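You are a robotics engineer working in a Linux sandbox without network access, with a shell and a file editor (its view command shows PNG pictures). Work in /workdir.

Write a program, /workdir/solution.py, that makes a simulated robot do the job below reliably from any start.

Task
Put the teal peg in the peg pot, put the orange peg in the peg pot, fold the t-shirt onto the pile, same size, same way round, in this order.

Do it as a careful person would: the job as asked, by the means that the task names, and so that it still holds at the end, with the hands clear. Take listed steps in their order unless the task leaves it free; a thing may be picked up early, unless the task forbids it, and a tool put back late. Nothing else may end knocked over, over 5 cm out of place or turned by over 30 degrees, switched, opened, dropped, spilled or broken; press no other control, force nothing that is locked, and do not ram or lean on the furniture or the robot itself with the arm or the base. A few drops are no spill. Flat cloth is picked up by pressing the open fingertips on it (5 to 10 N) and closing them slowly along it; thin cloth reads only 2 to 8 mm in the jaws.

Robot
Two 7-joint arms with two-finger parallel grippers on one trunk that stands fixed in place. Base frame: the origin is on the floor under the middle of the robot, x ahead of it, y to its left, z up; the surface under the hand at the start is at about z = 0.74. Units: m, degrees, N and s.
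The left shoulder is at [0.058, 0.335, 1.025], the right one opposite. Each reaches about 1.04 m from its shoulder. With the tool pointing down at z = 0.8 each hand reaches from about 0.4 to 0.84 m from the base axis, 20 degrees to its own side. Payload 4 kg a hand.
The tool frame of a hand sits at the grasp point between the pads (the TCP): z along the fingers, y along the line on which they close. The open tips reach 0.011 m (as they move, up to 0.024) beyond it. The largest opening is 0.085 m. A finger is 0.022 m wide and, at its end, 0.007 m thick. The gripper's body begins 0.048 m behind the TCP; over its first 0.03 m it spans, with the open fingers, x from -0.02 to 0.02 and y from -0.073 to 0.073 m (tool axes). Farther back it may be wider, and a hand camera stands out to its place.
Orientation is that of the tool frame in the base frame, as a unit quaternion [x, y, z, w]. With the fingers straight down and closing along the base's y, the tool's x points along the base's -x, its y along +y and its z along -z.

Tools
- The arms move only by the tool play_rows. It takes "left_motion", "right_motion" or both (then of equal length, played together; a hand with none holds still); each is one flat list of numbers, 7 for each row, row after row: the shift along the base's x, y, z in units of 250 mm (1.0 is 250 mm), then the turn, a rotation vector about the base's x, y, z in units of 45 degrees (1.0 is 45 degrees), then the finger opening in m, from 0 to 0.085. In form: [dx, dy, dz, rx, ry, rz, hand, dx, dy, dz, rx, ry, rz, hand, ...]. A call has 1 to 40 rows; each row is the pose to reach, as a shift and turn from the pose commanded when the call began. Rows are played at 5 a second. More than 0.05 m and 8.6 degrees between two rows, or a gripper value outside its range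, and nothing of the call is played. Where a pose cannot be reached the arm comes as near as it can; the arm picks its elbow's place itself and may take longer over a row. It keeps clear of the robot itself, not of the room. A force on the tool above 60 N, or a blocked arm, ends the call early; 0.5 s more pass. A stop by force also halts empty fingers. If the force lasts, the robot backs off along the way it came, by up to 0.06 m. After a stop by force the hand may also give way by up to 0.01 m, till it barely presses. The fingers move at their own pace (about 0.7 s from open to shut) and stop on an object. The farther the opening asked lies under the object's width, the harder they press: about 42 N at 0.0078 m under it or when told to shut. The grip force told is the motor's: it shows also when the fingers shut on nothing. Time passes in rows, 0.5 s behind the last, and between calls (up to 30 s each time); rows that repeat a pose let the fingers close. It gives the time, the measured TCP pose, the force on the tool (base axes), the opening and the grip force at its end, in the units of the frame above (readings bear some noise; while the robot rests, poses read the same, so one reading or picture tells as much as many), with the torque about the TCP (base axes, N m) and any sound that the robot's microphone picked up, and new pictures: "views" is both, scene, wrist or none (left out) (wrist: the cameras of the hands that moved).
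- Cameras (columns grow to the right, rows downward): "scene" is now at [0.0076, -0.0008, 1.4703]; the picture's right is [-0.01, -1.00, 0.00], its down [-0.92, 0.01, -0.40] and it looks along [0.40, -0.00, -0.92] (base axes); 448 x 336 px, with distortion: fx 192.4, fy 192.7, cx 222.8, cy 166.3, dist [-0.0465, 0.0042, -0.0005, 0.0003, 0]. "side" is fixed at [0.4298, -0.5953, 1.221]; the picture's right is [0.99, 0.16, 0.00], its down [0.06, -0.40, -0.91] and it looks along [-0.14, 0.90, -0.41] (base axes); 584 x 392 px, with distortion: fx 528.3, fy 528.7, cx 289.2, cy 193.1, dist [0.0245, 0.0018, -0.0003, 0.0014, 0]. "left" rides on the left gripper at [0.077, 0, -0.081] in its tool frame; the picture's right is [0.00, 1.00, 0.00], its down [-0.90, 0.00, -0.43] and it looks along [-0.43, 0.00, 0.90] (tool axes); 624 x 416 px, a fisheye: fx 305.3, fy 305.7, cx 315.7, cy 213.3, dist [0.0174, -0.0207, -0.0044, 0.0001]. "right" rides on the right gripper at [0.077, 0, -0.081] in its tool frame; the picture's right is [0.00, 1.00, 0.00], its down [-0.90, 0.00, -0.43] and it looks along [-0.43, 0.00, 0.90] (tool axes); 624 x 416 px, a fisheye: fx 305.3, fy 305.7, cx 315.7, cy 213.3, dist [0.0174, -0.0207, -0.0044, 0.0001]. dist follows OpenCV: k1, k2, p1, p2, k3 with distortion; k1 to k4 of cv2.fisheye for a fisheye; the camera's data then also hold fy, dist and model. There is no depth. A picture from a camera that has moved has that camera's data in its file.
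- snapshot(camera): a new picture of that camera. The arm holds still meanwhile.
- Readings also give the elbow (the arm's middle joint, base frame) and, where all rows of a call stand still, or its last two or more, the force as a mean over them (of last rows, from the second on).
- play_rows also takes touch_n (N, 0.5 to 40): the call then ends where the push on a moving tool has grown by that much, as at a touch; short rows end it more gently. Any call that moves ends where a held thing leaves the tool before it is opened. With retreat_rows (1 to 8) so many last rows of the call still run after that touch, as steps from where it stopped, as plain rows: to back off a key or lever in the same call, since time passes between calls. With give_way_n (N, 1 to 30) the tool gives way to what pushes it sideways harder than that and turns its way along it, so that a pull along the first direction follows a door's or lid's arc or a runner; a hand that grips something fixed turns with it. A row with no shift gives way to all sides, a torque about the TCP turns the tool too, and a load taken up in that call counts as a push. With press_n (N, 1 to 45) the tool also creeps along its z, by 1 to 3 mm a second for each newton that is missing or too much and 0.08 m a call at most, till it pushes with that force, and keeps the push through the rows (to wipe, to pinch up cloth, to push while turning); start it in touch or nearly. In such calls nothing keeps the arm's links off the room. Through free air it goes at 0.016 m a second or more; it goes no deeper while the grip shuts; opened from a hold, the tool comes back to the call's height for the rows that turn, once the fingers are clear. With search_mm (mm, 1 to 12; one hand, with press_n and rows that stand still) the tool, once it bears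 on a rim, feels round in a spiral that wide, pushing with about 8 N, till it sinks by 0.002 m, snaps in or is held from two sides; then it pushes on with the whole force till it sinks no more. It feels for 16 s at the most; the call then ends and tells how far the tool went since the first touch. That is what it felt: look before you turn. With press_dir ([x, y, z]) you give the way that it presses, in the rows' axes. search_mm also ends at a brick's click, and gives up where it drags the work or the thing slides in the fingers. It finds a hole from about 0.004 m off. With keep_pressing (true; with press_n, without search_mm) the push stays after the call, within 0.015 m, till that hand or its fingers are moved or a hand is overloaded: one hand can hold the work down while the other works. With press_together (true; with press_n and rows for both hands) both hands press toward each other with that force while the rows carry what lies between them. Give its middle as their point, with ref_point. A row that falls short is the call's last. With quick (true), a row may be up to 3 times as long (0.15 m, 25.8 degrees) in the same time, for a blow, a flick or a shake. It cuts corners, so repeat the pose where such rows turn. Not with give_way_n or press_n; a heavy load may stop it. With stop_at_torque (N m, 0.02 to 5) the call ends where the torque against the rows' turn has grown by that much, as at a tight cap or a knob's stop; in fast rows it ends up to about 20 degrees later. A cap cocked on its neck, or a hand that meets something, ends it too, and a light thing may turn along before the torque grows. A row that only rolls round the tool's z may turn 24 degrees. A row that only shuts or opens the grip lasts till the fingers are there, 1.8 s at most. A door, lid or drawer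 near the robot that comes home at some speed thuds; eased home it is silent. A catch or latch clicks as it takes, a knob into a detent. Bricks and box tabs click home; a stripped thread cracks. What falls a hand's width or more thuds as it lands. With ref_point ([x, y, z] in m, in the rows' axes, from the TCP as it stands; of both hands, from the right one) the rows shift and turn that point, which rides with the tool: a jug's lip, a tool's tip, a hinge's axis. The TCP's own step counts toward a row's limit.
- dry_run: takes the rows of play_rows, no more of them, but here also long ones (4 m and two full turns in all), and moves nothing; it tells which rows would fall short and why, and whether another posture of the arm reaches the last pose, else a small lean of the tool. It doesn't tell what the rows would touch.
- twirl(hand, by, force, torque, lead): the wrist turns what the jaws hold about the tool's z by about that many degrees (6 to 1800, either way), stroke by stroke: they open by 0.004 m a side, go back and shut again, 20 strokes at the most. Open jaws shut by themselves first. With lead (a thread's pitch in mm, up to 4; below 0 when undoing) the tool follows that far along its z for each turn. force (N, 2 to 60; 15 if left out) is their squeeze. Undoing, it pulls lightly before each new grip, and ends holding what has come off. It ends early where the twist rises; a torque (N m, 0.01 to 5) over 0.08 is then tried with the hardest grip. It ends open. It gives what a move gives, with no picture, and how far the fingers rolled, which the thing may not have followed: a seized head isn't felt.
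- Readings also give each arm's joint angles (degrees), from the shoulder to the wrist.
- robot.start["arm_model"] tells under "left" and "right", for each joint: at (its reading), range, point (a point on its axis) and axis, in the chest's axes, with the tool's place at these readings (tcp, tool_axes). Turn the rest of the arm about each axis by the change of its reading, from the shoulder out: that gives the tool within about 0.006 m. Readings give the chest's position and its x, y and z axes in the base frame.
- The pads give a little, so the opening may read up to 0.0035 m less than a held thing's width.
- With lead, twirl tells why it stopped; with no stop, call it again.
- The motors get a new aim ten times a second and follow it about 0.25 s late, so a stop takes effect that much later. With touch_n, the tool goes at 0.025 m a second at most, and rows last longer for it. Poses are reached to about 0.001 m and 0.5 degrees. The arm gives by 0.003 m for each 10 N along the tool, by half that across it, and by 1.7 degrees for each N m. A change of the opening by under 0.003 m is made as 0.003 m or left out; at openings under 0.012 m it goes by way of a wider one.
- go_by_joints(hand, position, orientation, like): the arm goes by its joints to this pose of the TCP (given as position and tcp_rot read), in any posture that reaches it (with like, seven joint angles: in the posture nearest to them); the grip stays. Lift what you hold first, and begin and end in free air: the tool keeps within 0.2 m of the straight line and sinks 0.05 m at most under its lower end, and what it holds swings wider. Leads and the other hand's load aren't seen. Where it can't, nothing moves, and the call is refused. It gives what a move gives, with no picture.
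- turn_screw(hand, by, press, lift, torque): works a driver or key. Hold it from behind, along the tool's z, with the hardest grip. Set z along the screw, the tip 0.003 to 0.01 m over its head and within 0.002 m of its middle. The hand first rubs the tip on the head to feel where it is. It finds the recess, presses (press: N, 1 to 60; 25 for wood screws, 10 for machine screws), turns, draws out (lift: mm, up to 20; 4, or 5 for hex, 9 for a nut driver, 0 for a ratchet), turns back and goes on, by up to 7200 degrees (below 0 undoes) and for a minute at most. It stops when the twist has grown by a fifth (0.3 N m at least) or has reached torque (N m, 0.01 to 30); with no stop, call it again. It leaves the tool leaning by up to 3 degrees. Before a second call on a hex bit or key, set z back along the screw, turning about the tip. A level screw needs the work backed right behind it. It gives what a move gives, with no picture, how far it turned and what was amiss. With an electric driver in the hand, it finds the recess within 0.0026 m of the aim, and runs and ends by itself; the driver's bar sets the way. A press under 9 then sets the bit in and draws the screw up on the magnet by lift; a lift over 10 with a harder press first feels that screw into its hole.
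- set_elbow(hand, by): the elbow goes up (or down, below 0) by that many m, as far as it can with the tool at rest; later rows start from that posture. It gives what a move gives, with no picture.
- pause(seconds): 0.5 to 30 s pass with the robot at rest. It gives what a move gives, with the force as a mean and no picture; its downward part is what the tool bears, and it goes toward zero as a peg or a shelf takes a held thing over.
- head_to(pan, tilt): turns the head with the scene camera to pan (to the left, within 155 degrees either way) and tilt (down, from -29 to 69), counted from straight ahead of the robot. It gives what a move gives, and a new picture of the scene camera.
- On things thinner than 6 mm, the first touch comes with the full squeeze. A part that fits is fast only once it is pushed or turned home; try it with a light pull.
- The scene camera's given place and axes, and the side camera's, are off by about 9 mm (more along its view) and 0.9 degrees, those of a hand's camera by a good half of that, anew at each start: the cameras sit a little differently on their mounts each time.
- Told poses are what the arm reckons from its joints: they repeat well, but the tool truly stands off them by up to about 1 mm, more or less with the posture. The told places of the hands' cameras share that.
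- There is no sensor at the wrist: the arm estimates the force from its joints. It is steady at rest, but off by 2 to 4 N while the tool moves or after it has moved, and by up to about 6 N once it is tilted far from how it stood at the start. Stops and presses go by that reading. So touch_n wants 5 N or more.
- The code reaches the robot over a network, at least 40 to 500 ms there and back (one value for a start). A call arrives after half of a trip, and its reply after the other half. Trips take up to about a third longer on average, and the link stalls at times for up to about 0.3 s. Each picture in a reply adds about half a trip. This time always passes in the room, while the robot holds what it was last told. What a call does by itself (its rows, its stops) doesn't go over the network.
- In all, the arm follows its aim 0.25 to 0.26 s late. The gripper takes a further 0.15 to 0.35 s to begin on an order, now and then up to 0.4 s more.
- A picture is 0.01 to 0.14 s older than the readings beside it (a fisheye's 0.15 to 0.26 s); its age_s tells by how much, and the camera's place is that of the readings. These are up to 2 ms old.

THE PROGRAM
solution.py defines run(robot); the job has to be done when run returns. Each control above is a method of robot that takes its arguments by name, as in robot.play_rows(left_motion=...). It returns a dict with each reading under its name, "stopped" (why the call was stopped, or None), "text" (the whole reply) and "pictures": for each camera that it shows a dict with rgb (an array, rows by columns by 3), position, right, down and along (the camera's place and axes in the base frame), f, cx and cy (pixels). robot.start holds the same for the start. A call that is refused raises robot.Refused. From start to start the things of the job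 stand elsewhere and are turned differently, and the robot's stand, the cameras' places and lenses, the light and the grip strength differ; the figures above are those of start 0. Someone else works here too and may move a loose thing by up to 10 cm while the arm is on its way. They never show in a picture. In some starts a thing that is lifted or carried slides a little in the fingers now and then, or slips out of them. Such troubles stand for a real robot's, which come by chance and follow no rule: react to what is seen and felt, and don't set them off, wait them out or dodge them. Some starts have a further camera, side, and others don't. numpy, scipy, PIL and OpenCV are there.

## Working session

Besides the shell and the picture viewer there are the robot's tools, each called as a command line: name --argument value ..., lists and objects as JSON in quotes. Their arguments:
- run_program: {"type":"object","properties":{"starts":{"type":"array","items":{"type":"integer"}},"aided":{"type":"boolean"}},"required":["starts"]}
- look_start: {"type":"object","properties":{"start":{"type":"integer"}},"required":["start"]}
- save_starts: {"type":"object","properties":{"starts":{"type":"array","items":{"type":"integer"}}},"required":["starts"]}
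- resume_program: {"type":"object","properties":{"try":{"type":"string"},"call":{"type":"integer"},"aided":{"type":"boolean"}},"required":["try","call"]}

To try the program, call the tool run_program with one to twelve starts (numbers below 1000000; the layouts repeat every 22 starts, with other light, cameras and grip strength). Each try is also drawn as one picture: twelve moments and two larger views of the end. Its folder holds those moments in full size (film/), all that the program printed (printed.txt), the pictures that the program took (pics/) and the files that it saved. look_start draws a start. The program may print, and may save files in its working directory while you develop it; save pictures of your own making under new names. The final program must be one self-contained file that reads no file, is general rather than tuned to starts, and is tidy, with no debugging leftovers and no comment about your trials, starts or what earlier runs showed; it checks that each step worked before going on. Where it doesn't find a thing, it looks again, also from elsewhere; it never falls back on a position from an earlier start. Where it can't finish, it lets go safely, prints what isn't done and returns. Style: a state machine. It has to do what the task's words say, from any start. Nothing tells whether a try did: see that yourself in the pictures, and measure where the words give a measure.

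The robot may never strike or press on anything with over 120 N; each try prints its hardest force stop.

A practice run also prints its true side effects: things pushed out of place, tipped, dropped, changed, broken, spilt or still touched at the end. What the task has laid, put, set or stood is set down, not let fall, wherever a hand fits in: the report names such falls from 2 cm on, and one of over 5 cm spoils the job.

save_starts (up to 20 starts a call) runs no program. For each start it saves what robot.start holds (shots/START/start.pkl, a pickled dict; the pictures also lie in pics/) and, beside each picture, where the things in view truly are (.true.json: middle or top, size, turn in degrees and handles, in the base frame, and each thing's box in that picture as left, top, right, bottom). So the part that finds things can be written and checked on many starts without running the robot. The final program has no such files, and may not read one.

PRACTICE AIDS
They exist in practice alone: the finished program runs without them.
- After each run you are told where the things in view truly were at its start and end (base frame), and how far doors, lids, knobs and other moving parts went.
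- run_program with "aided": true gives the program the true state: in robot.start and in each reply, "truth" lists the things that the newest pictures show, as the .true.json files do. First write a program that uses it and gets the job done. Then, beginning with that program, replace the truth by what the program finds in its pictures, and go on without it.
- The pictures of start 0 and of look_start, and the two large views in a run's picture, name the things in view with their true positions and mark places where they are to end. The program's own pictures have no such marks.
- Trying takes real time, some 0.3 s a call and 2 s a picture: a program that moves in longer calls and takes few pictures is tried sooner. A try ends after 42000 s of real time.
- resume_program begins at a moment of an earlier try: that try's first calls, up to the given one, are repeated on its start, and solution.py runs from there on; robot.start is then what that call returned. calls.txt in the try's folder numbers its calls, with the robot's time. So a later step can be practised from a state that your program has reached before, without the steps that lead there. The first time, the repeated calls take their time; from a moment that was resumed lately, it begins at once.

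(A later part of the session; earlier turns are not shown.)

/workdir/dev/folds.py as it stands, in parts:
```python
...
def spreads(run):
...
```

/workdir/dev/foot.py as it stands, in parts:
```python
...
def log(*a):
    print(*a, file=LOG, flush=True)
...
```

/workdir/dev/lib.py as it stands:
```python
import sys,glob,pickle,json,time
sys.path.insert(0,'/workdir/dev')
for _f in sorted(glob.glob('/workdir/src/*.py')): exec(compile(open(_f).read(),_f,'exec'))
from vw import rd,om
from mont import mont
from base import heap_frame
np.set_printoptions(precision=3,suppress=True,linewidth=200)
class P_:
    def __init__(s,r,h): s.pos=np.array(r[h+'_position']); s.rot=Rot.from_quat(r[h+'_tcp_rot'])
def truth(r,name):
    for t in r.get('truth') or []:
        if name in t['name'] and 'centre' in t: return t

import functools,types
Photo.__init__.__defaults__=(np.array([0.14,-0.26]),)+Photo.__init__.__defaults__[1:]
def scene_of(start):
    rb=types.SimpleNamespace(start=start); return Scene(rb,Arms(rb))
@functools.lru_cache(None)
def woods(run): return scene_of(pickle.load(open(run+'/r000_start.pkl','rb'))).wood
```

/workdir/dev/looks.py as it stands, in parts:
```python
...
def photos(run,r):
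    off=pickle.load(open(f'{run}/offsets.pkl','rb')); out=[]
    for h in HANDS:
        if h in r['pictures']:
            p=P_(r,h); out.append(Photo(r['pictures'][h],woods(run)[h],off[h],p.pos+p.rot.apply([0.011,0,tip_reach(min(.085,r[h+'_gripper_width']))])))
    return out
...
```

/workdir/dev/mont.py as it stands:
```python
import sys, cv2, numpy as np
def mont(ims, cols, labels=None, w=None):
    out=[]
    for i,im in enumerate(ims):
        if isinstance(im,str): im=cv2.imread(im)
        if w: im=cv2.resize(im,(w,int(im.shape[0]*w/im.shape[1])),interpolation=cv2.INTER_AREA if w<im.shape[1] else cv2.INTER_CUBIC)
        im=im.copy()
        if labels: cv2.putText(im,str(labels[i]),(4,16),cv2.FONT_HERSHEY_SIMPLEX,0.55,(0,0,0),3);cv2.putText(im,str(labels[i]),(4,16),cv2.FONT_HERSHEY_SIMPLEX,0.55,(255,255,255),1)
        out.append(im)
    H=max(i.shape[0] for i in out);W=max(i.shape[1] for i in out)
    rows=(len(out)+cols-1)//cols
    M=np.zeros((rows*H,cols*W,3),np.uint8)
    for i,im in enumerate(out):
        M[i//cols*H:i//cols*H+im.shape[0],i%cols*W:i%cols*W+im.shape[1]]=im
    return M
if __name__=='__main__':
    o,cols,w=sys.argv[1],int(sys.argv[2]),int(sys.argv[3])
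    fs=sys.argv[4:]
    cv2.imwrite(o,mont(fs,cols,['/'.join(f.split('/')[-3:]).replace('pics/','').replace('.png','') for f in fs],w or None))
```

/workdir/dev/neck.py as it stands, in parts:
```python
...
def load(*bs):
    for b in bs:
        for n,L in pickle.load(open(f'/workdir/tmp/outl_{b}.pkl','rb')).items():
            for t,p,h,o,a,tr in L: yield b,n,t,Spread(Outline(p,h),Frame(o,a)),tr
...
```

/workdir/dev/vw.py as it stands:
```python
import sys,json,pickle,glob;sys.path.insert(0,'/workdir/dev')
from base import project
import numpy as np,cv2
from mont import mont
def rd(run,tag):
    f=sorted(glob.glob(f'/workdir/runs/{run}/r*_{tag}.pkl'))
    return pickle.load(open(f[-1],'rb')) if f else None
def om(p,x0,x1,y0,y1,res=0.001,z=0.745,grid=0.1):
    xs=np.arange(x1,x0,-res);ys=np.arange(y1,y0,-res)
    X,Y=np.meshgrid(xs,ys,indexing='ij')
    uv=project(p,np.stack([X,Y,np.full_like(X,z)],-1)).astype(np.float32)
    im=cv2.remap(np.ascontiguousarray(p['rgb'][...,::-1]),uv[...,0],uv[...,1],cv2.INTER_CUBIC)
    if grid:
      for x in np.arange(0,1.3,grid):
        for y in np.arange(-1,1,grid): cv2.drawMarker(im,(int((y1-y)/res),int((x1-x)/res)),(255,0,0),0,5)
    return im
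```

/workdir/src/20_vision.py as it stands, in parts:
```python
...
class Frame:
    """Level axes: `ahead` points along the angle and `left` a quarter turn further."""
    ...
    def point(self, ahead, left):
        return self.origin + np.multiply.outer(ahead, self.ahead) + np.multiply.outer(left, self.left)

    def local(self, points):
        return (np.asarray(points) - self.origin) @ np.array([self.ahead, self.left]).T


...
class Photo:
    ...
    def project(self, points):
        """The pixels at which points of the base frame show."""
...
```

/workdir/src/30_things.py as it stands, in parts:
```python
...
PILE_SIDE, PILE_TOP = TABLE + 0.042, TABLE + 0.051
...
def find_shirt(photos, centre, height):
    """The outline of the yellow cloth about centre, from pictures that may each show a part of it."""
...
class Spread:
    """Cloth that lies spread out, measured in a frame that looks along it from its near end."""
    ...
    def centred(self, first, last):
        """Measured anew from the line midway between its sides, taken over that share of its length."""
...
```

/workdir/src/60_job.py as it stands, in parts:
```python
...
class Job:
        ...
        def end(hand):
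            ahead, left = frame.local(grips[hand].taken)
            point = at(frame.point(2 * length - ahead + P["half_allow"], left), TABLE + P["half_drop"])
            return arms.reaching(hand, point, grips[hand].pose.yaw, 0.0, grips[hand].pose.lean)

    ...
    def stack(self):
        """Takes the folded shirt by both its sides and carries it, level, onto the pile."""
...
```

View /workdir/tmp/a.png

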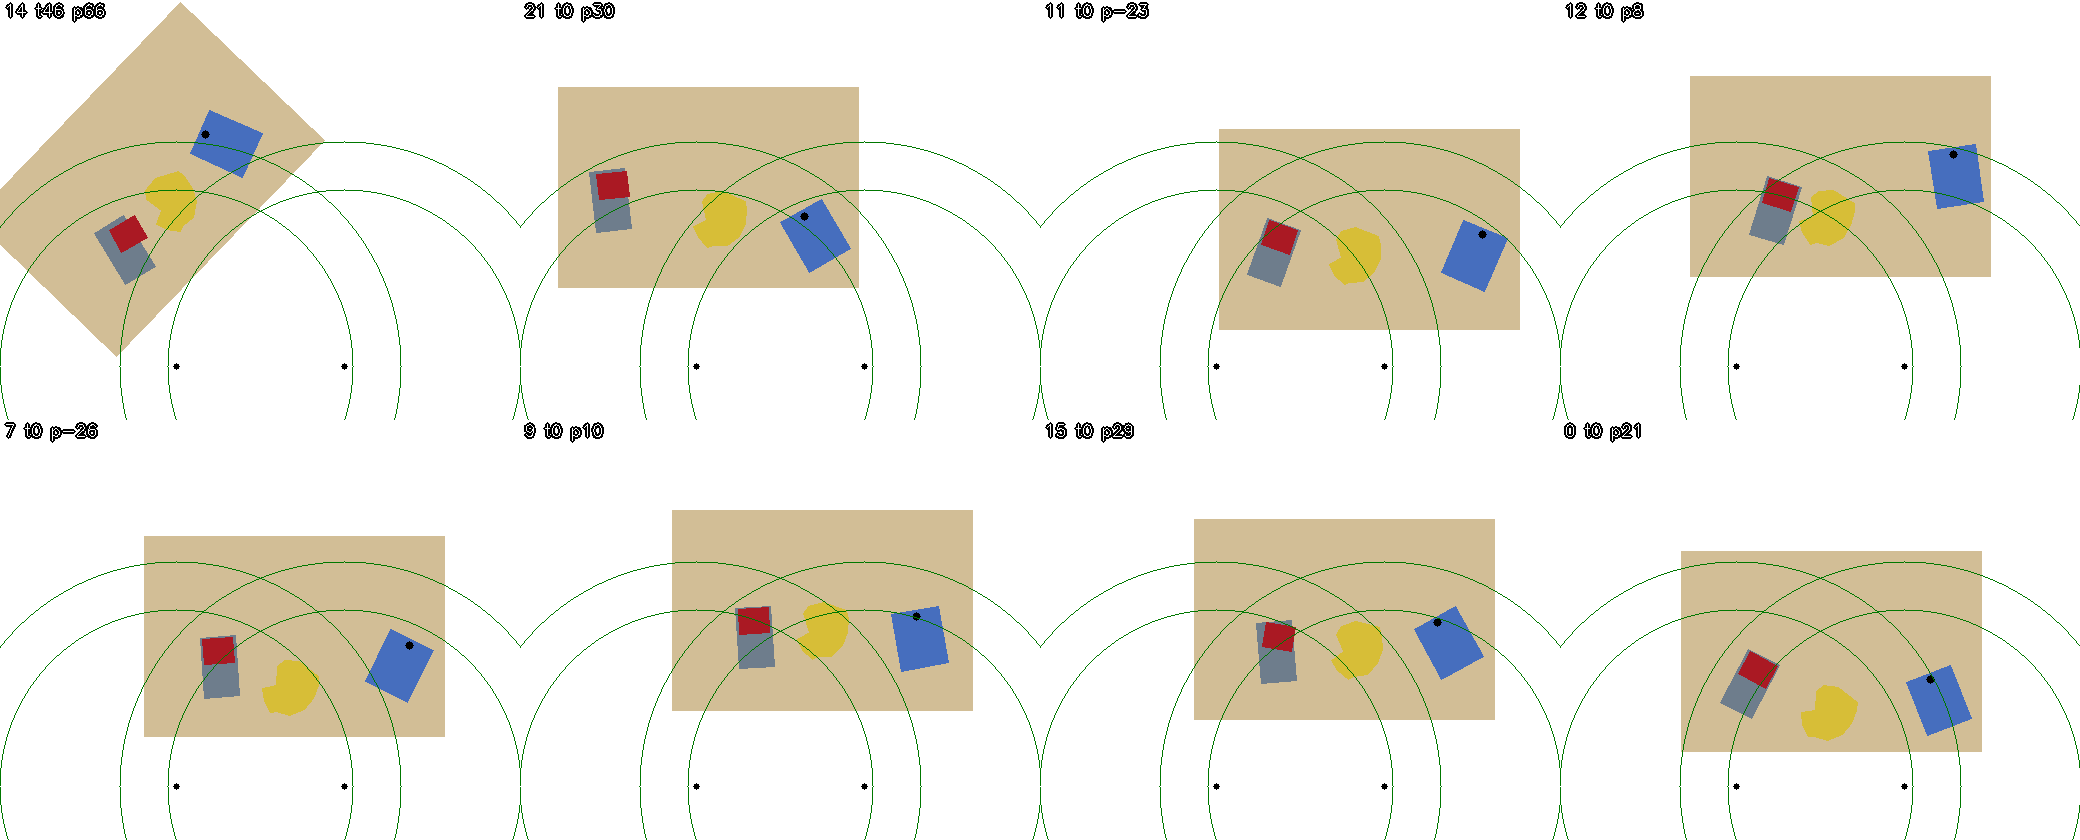

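```bash
cd /workdir; cat > dev/shrink.py <<'E'
# hem corners, neck and fold end on the table and on the pile: shrink.py BATCHES
import sys; sys.path.insert(0,'/workdir/dev')
from folds2 import *
def pile_of(run):
    for l in open(run+'/log.txt'):
        m=re.match(r' +search pile (\{.*\}) (\S+) (\S+)',l)
        if m: f=eval(m.group(1)); out=Frame(np.array(f['origin']),f['angle'])
    return out
if __name__=='__main__':
 for b in sys.argv[1].split(','):
  for run in sorted(glob.glob(f'/workdir/runs/{b}_start*')):
    try:
        S=spreads(run); pk=[s for s in S if s[0]=='fold_across'][-1]; r=pickle.load(open(sorted(glob.glob(run+'/r*_inspect*.pkl'))[0],'rb'))
    except Exception: continue
    Pn=eval(open(run+'/log.txt').readline()); sh=[l.split()[1:3] for l in open(run+'/log.txt') if 'SHORT' in l]
    mm=lambda v:np.round(np.array(v)*1000).astype(int).tolist()
    c=pk[1].centred(.15,.8); t0=pk[2]; a0=c.frame.local(np.array(t0['own_corners'][:2]+[t0['neck']])[:,:2])-[np.median([c.end(-1,l) for l in (-.05,0,.05)])+.002,0]
    pf=pile_of(run); s=Spread(find_shirt(photos(run,r),pf.origin,PILE_TOP+.012),pf); t1=truth(r,'yellow')
    e=np.median([s.end(-1,l) for l in (-.05,0,.05)]); a1=s.frame.local(np.array(t1['own_corners'][:2]+[t1['neck']])[:,:2])-[e,0]
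    print(run[14:],'s',Pn.get('s'),'k',Pn.get('k'),sh[-1:],'table hem',mm(a0[:2,0]),'neck',mm(a0[2,0]),'| pile hem',mm(a1[:2,0]),'neck',mm(a1[2,0]),'| d',mm(a1[:,0]-a0[:,0]),'fold end',mm(pf.local(s.frame.point(e,0))[0]),'top',t0['top_z'],t1['top_z'])
E
python3 dev/shrink.py 013,014
```

```text
013_start79 s 0.13 k 1.0 [] table hem [-6, -2] neck 18 | pile hem [216, 221] neck -4 | d [222, 223, -22] fold end -110 top 0.79 0.835
013_start84 s 0.13 k 1.0 [] table hem [4, 17] neck 13 | pile hem [72, 180] neck 7 | d [68, 163, -5] fold end -107 top 0.782 0.852
013_start88 s 0.13 k 1.0 [] table hem [-4, 3] neck 7 | pile hem [169, 182] neck 83 | d [173, 179, 76] fold end -74 top 0.779 0.854
013_start92 s 0.13 k 1.0 [] table hem [10, -3] neck 15 | pile hem [164, 188] neck 29 | d [154, 191, 14] fold end -86 top 0.779 0.855
013_start94 s 0.13 k 1.0 [] table hem [-1, 6] neck 5 | pile hem [221, 85] neck -49 | d [222, 79, -54] fold end -127 top 0.781 0.841
013_start97 s 0.13 k 1.0 [] table hem [11, -28] neck 7 | pile hem [204, 107] neck 127 | d [192, 135, 120] fold end -107 top 0.784 0.855
013_start99 s 0.13 k 1.0 [] table hem [-1, 2] neck 14 | pile hem [93, 122] neck -53 | d [94, 120, -67] fold end -139 top 0.78 0.853
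014_start100 s 0.13 k 1.0 [['40', '0.032']] table hem [183, 183] neck 184 | pile hem [65, 19] neck 197 | d [-118, -164, 13] fold end -98 top 0.786 0.849
014_start103 s 0.13 k 1.0 [['0', '0.012']] table hem [172, 177] neck 219 | pile hem [153, 164] neck 197 | d [-20, -14, -22] fold end -94 top 0.779 0.836
014_start105 s 0.115 k 1.0 [['10', '0.02']] table hem [180, 177] neck 222 | pile hem [164, 170] neck 210 | d [-16, -7, -12] fold end -110 top 0.783 0.845
014_start106 s 0.14 k 1.0 [['0', '0.0']] table hem [196, 170] neck 221 | pile hem [174, 154] neck 199 | d [-22, -17, -22] fold end -92 top 0.778 0.833
014_start107 s 0.13 k 1.0 [['10', '0.0']] table hem [190, 191] neck 201 | pile hem [163, 174] neck 186 | d [-27, -17, -14] fold end -90 top 0.791 0.833
014_start108 s 0.13 k 1.0 [['40', '0.0']] table hem [179, 181] neck 211 | pile hem [162, 176] neck 213 | d [-17, -5, 2] fold end -105 top 0.785 0.825
014_start110 s 0.125 k 1.0 [['0', '0.0']] table hem [185, 192] neck 223 | pile hem [172, 175] neck 206 | d [-13, -18, -17] fold end -100 top 0.776 0.835
014_start121 s 0.13 k 1.0 [['20', '0.06']] table hem [159, 180] neck 193 | pile hem [146, 174] neck 205 | d [-13, -6, 12] fold end -102 top 0.789 0.831
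014_start122 s 0.13 k 1.0 [['20', '0.052000000000000005']] table hem [168, 162] neck 200 | pile hem [163, 158] neck 209 | d [-5, -5, 9] fold end -99 top 0.781 0.826
014_start87 s 0.12 k 1.0 [['0', '0.0']] table hem [173, 171] neck 220 | pile hem [172, 160] neck 196 | d [-1, -12, -23] fold end -117 top 0.778 0.833
014_start97 s 0.13 k 1.0 [['10', '0.004']] table hem [171, 166] neck 215 | pile hem [153, 155] neck 201 | d [-18, -11, -14] fold end -107 top 0.784 0.836
014_start99 s 0.13 k 1.0 [['40', '0.008']] table hem [169, 167] neck 217 | pile hem [172, 171] neck 218 | d [3, 5, 1] fold end -121 top 0.782 0.834
```

```bash
cd /workdir; cat dev/sides.py; cat dev/hmap.py; ls runs/014_start87/*stack* runs/014_start87/*insp* runs/014_start87/film
```

```text
# side snapshots: sides.py BATCH [starts] tag cols w  [crop x0,y0,x1,y1]
import sys; sys.path.insert(0,'/workdir/dev')
from lib import *
b=sys.argv[1]; ims=[];lab=[]
for n in eval(sys.argv[2]):
    for f in sorted(glob.glob(f'/workdir/runs/{b}_start{n}/r*_{sys.argv[3]}*.pkl')):
        r=pickle.load(open(f,'rb'))
        if 'side' in r['pictures'] and 'start' not in f.split('/')[-1]:
            im=np.ascontiguousarray(r['pictures']['side']['rgb'][...,::-1])
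            if len(sys.argv)>6: x0,y0,x1,y1=eval(sys.argv[6]); im=im[y0:y1,x0:x1]
            ims.append(im); lab.append(f"{n} {f.split('/')[-1][1:-4]}")
cv2.imwrite('/workdir/tmp/a.png',mont(ims,int(sys.argv[4]),lab,int(sys.argv[5])))
# stereo height maps of two-handed looks: hmap.py BATCH [starts] tags
import sys; sys.path.insert(0,'/workdir/dev')
from looks import *
def hmap(phs,c,half=0.16,res=0.0012,z0=0.735,z1=0.80,sig=5):
    xs=np.arange(c[0]+half,c[0]-half,-res);ys=np.arange(c[1]+half,c[1]-half,-res); X,Y=np.meshgrid(xs,ys,indexing='ij')
    G=[np.log(ph.data['rgb'][...,:2].astype(np.float32).mean(-1)+10) for ph in phs]
    G=[cv2.GaussianBlur(g,(0,0),0.9)-cv2.GaussianBlur(g,(0,0),4) for g in G]
    zs=np.arange(z0,z1,0.001); best=None
    blur=lambda a:cv2.GaussianBlur(a,(0,0),sig)
    cands=[]
    for dx in (-.004,-.003,-.002,-.001,0,.001,.002,.003,.004):
        S=[]
        for z in zs:
            P3=np.dstack([X,Y,np.full_like(X,z)]); a=phs[0].sample(G[0],P3); b=phs[1].sample(G[1],P3+[dx,0,0])
            S.append(blur(a*b)/np.sqrt(blur(a*a)*blur(b*b)+1e-12))
        S=np.array(S); cands.append((S.max(0).mean(),dx,S))
    q,dx,S=max(cands,key=lambda t:t[0]); S=ndimage.gaussian_filter(S,(1,2,2))
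    H=zs[S.argmax(0)]; return ndimage.median_filter(H,7),S.max(0),dx,(X,Y)
if __name__=='__main__':
    b=sys.argv[1]; ims=[];lab=[]; half=float(os.environ.get('HALF',.16))
    for n in eval(sys.argv[2]):
        run=f'/workdir/runs/{b}_start{n}'
        for tag in sys.argv[3].split(','):
            for f in sorted(glob.glob(f'{run}/r*_{tag}*.pkl'))[::-1]:
                r=pickle.load(open(f,'rb'))
                if not('left' in r['pictures'] and 'right' in r['pictures']): continue
                phs=photos(run,r); s=truth(r,'yellow'); c=np.array(s['centre'][:2])
                H,Q,dx,(X,Y)=hmap(phs,c,half); P3=np.dstack([X,Y,H])
                im=phs[0].sample(phs[0].data['rgb'][...,::-1],P3).astype(np.uint8)
                col=cv2.applyColorMap(np.clip((H-0.74)/0.05*255,0,255).astype(np.uint8),cv2.COLORMAP_TURBO); col[Q<0.25]//=3
                ims+=[im,col]; lab+=[f'{n} {tag[:12]}',f"top {s['top_z']} dx {dx}"]; break
    cv2.imwrite('/workdir/tmp/a.png',mont(ims,int(sys.argv[4]),lab))
runs/014_start87/r093_stack.pkl
runs/014_start87/r098_stack.pkl
runs/014_start87/r099_stack.pkl
runs/014_start87/r101_stack.pkl
runs/014_start87/r102_stack.pkl
runs/014_start87/r105_inspect.pkl

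runs/014_start87/film:
00_0s.png
01_18s.png
02_37s.png
03_60s.png
04_83s.png
05_103s.png
06_125s.png
07_149s.png
08_181s.png
09_236s.png
10_290s.png
11_313s.png
```

```bash
cd /workdir; python3 dev/sides.py 014 "[87,97,103,99]" stack 4 500; grep -A14 "== stack" runs/014_start87/log.txt | cut -c1-260
```

```text
== stack
92 [+4014] stack rest<make_way_for play_rows n11 t276.4  | l [0.349, 0.52, 1.061] F[1.1, -0.3, 1.5] w0.0852 j[-65, 8, -36, 97, 4, 77, -4]
93 [+4026] stack look<close_in play_rows n17 t280.5  | r [0.551, -0.141, 1.064] F[-0.3, 1.9, 0.5] w0.0828 j[0, 36, -43, 61, 24, 91, -15]
      TRUE own [[0.822, 0.27, 0.75], [0.821, 0.187, 0.747], [0.777, 0.257, 0.752], [0.768, 0.193, 0.76]] neck [0.869, 0.256, 0.742] open 0.27 top 0.778 corners [[0.651, 0.326, 0.749], [0.652, 0.149, 0.751], [0.866, 0.17, 0.764], [0.864, 0.316, 0.753]]
    search pile {'origin': [0.5617, -0.1374], 'angle': 29.0} 0.228 0.19
    SHORT 0 0.0 left [(-40, inf), (-30, np.float64(0.0)), (-20, np.float64(0.0)), (-10, np.float64(0.0)), (0, np.float64(0.0)), (10, np.float64(0.0)), (20, np.float64(0.0)), (30, np.float64(0.0)), (40, np.float64(0.0))]
94 [+4055] stack pinch<pinch play_rows n14 t285.1  | l [0.764, 0.316, 0.796] F[0.8, 1.7, 1.2] w0.0496 j[-10, 74, -33, 30, 22, 80, -5] | r [0.759, 0.158, 0.799] F[-1.1, 1.0, -0.4] w0.0508 j[32, 76, -26, 27, 37, 54, -48]
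95 [+4116] stack pinch<pinch play_rows n2 t287.0  | l [0.764, 0.316, 0.766] F[1.2, 0.4, 1.3] w0.0499 j[-10, 76, -33, 31, 22, 77, -5] | r [0.759, 0.158, 0.768] F[-0.6, 1.3, 1.2] w0.0508 j[32, 78, -25, 28, 38, 51, -49]
96 [+4321] stack pinch<pinch play_rows n8 t290.0  | l [0.767, 0.299, 0.768] F[-0.9, 2.9, 12.1] w0.0067 j[-15, 78, -39, 30, 16, 77, 0] | r [0.76, 0.18, 0.77] F[0.1, 1.4, 7.0] w0.0065 j[26, 76, -32, 39, 38, 36, -49]
    TRY stack 0 {'left': (0.0067, 11), 'right': (0.0065, 7)}
    PINCH {'tag': 'stack', 'call': 94, 'hands': {'left': ([0.7651, 0.3122, 0.7415], 180.8, 0.05, 0.0067), 'right': ([0.7684, 0.1622, 0.7464], 180.8, 0.05, 0.0065)}}
97 [+4572] stack carry<carry play_rows n21 t295.1  | l [0.518, -0.088, 0.922] F[-1.1, -2.3, 1.4] w0.0065 j[18, 34, -26, 100, -2, 16, -63] | r [0.582, -0.2, 0.92] F[-2.1, 0.4, -0.4] w0.006 j[-26, 65, -65, 62, 21, 84, 5]
     ! taken
      TRUE own [[0.574, -0.081, 0.875], [0.603, -0.17, 0.858], [0.539, -0.136, 0.862], [0.563, -0.173, 0.891]] neck [0.604, -0.082, 0.838] open 0.21 top 0.933 corners [[0.424, -0.126, 0.874], [0.533, -0.265, 0.868], [0.648, -0.166, 0.846], [0.567, -0.026, 0.87
     ! taken
```

View /workdir/tmp/a.png

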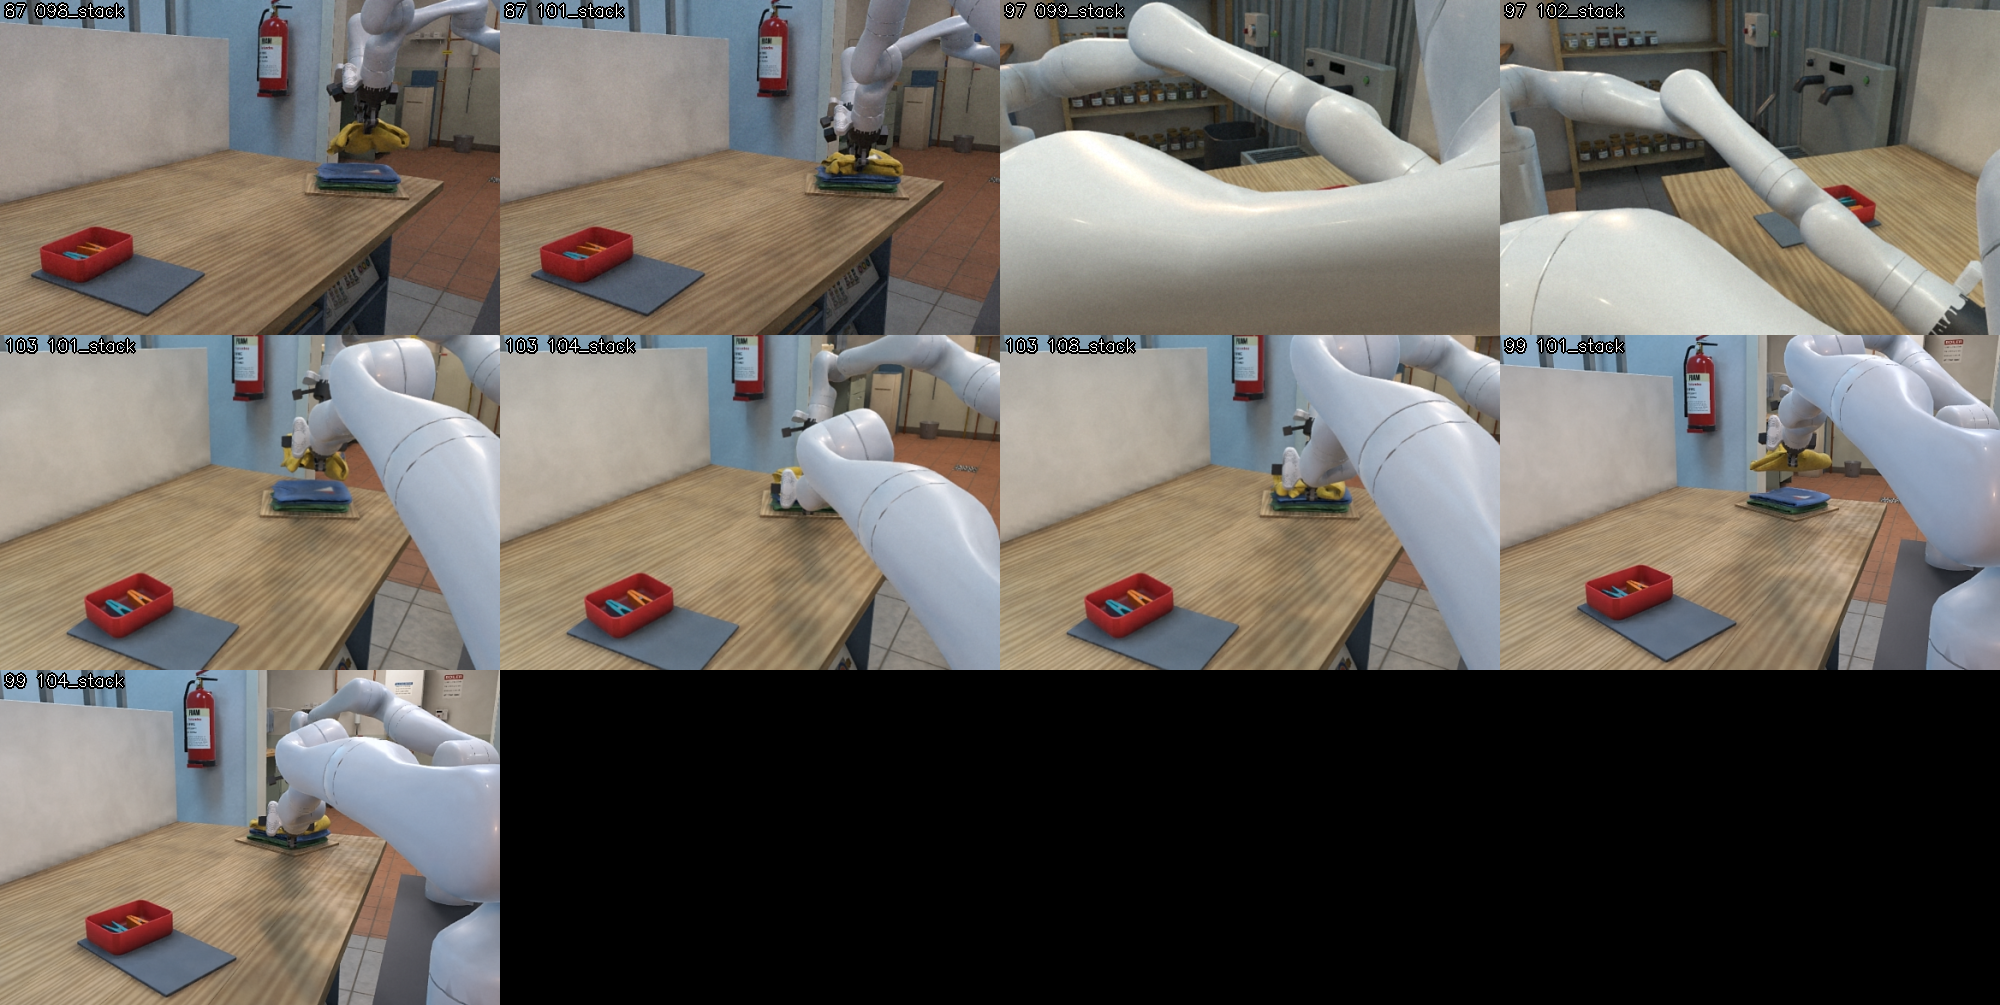

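```bash
cd /workdir; python3 - <<'E'
import sys; sys.path.insert(0,'/workdir/dev')
from lib import *
ims=[];lab=[]
for n,f,box in ((87,'r098_stack',(360,120,500,240)),(87,'r101_stack',(360,120,500,240)),(103,'r101_stack',(290,110,430,230)),(103,'r108_stack',(290,110,430,230)),(99,'r101_stack',(270,110,410,230)),(99,'r104_stack',(270,110,410,230))):
    r=pickle.load(open(f'runs/014_start{n}/{f}.pkl','rb')); x0,y0,x1,y1=box
    ims.append(cv2.resize(np.ascontiguousarray(r['pictures']['side']['rgb'][y0:y1,x0:x1,::-1]),None,fx=4.5,fy=4.5,interpolation=cv2.INTER_CUBIC)); lab.append(f'{n} {f}')
cv2.imwrite('tmp/a.png',mont(ims,3,lab))
E
```

```text
(no output)
```

View /workdir/tmp/a.png

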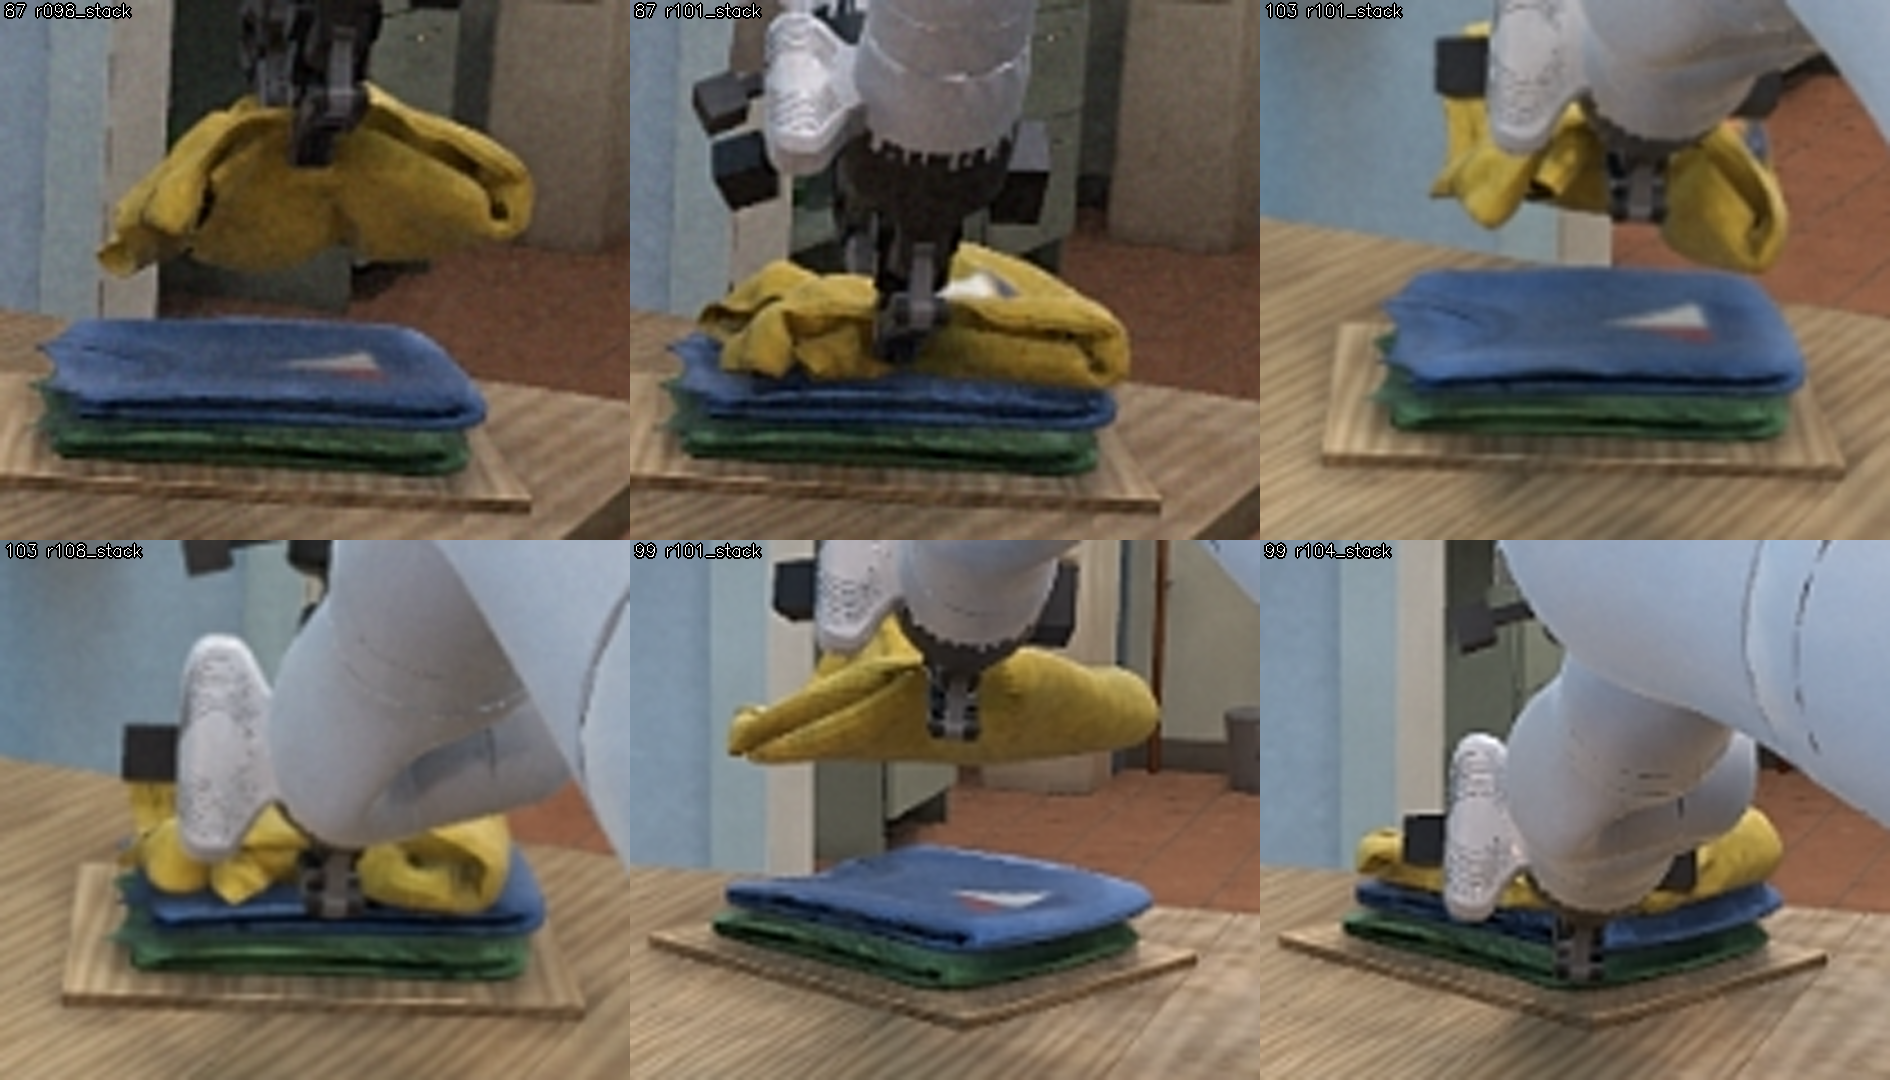

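```bash
cd /workdir; python3 - <<'E'
import sys; sys.path.insert(0,'/workdir/dev')
from shrink import *
ims=[];lab=[];res=.0005;half=.15
for n in (87,99,103,106,107,121):
    run=f'/workdir/runs/014_start{n}'; fs=[f for f in sorted(glob.glob(run+'/r*_stack.pkl'))]
    r=pickle.load(open(fs[0],'rb')); ph=photos(run,r)[0]; t=truth(r,'blue'); fr=Frame(np.array(t['centre'][:2]),t['yaw']+90)
    a,l=np.meshgrid(np.arange(half,-half,-res),np.arange(half,-half,-res),indexing='ij'); P3=np.dstack([fr.point(a,l),np.full_like(a,.785)])
    uv=ph.project(P3).astype(np.float32); im=cv2.remap(np.ascontiguousarray(ph.data['rgb'][...,::-1]),uv[...,0],uv[...,1],cv2.INTER_CUBIC)
    px=lambda q:np.round(np.stack([half-np.asarray(q)[...,1],half-np.asarray(q)[...,0]],-1)/res).astype(np.int32)
    cv2.polylines(im,[px(np.array([[1,1],[1,-1],[-1,-1],[-1,1]])*[.1145,.0945])],True,(0,255,255),1)
    ims.append(im); lab.append(str(n))
cv2.imwrite('tmp/a.png',mont(ims,3,lab))
E
```

```text
(no output)
```

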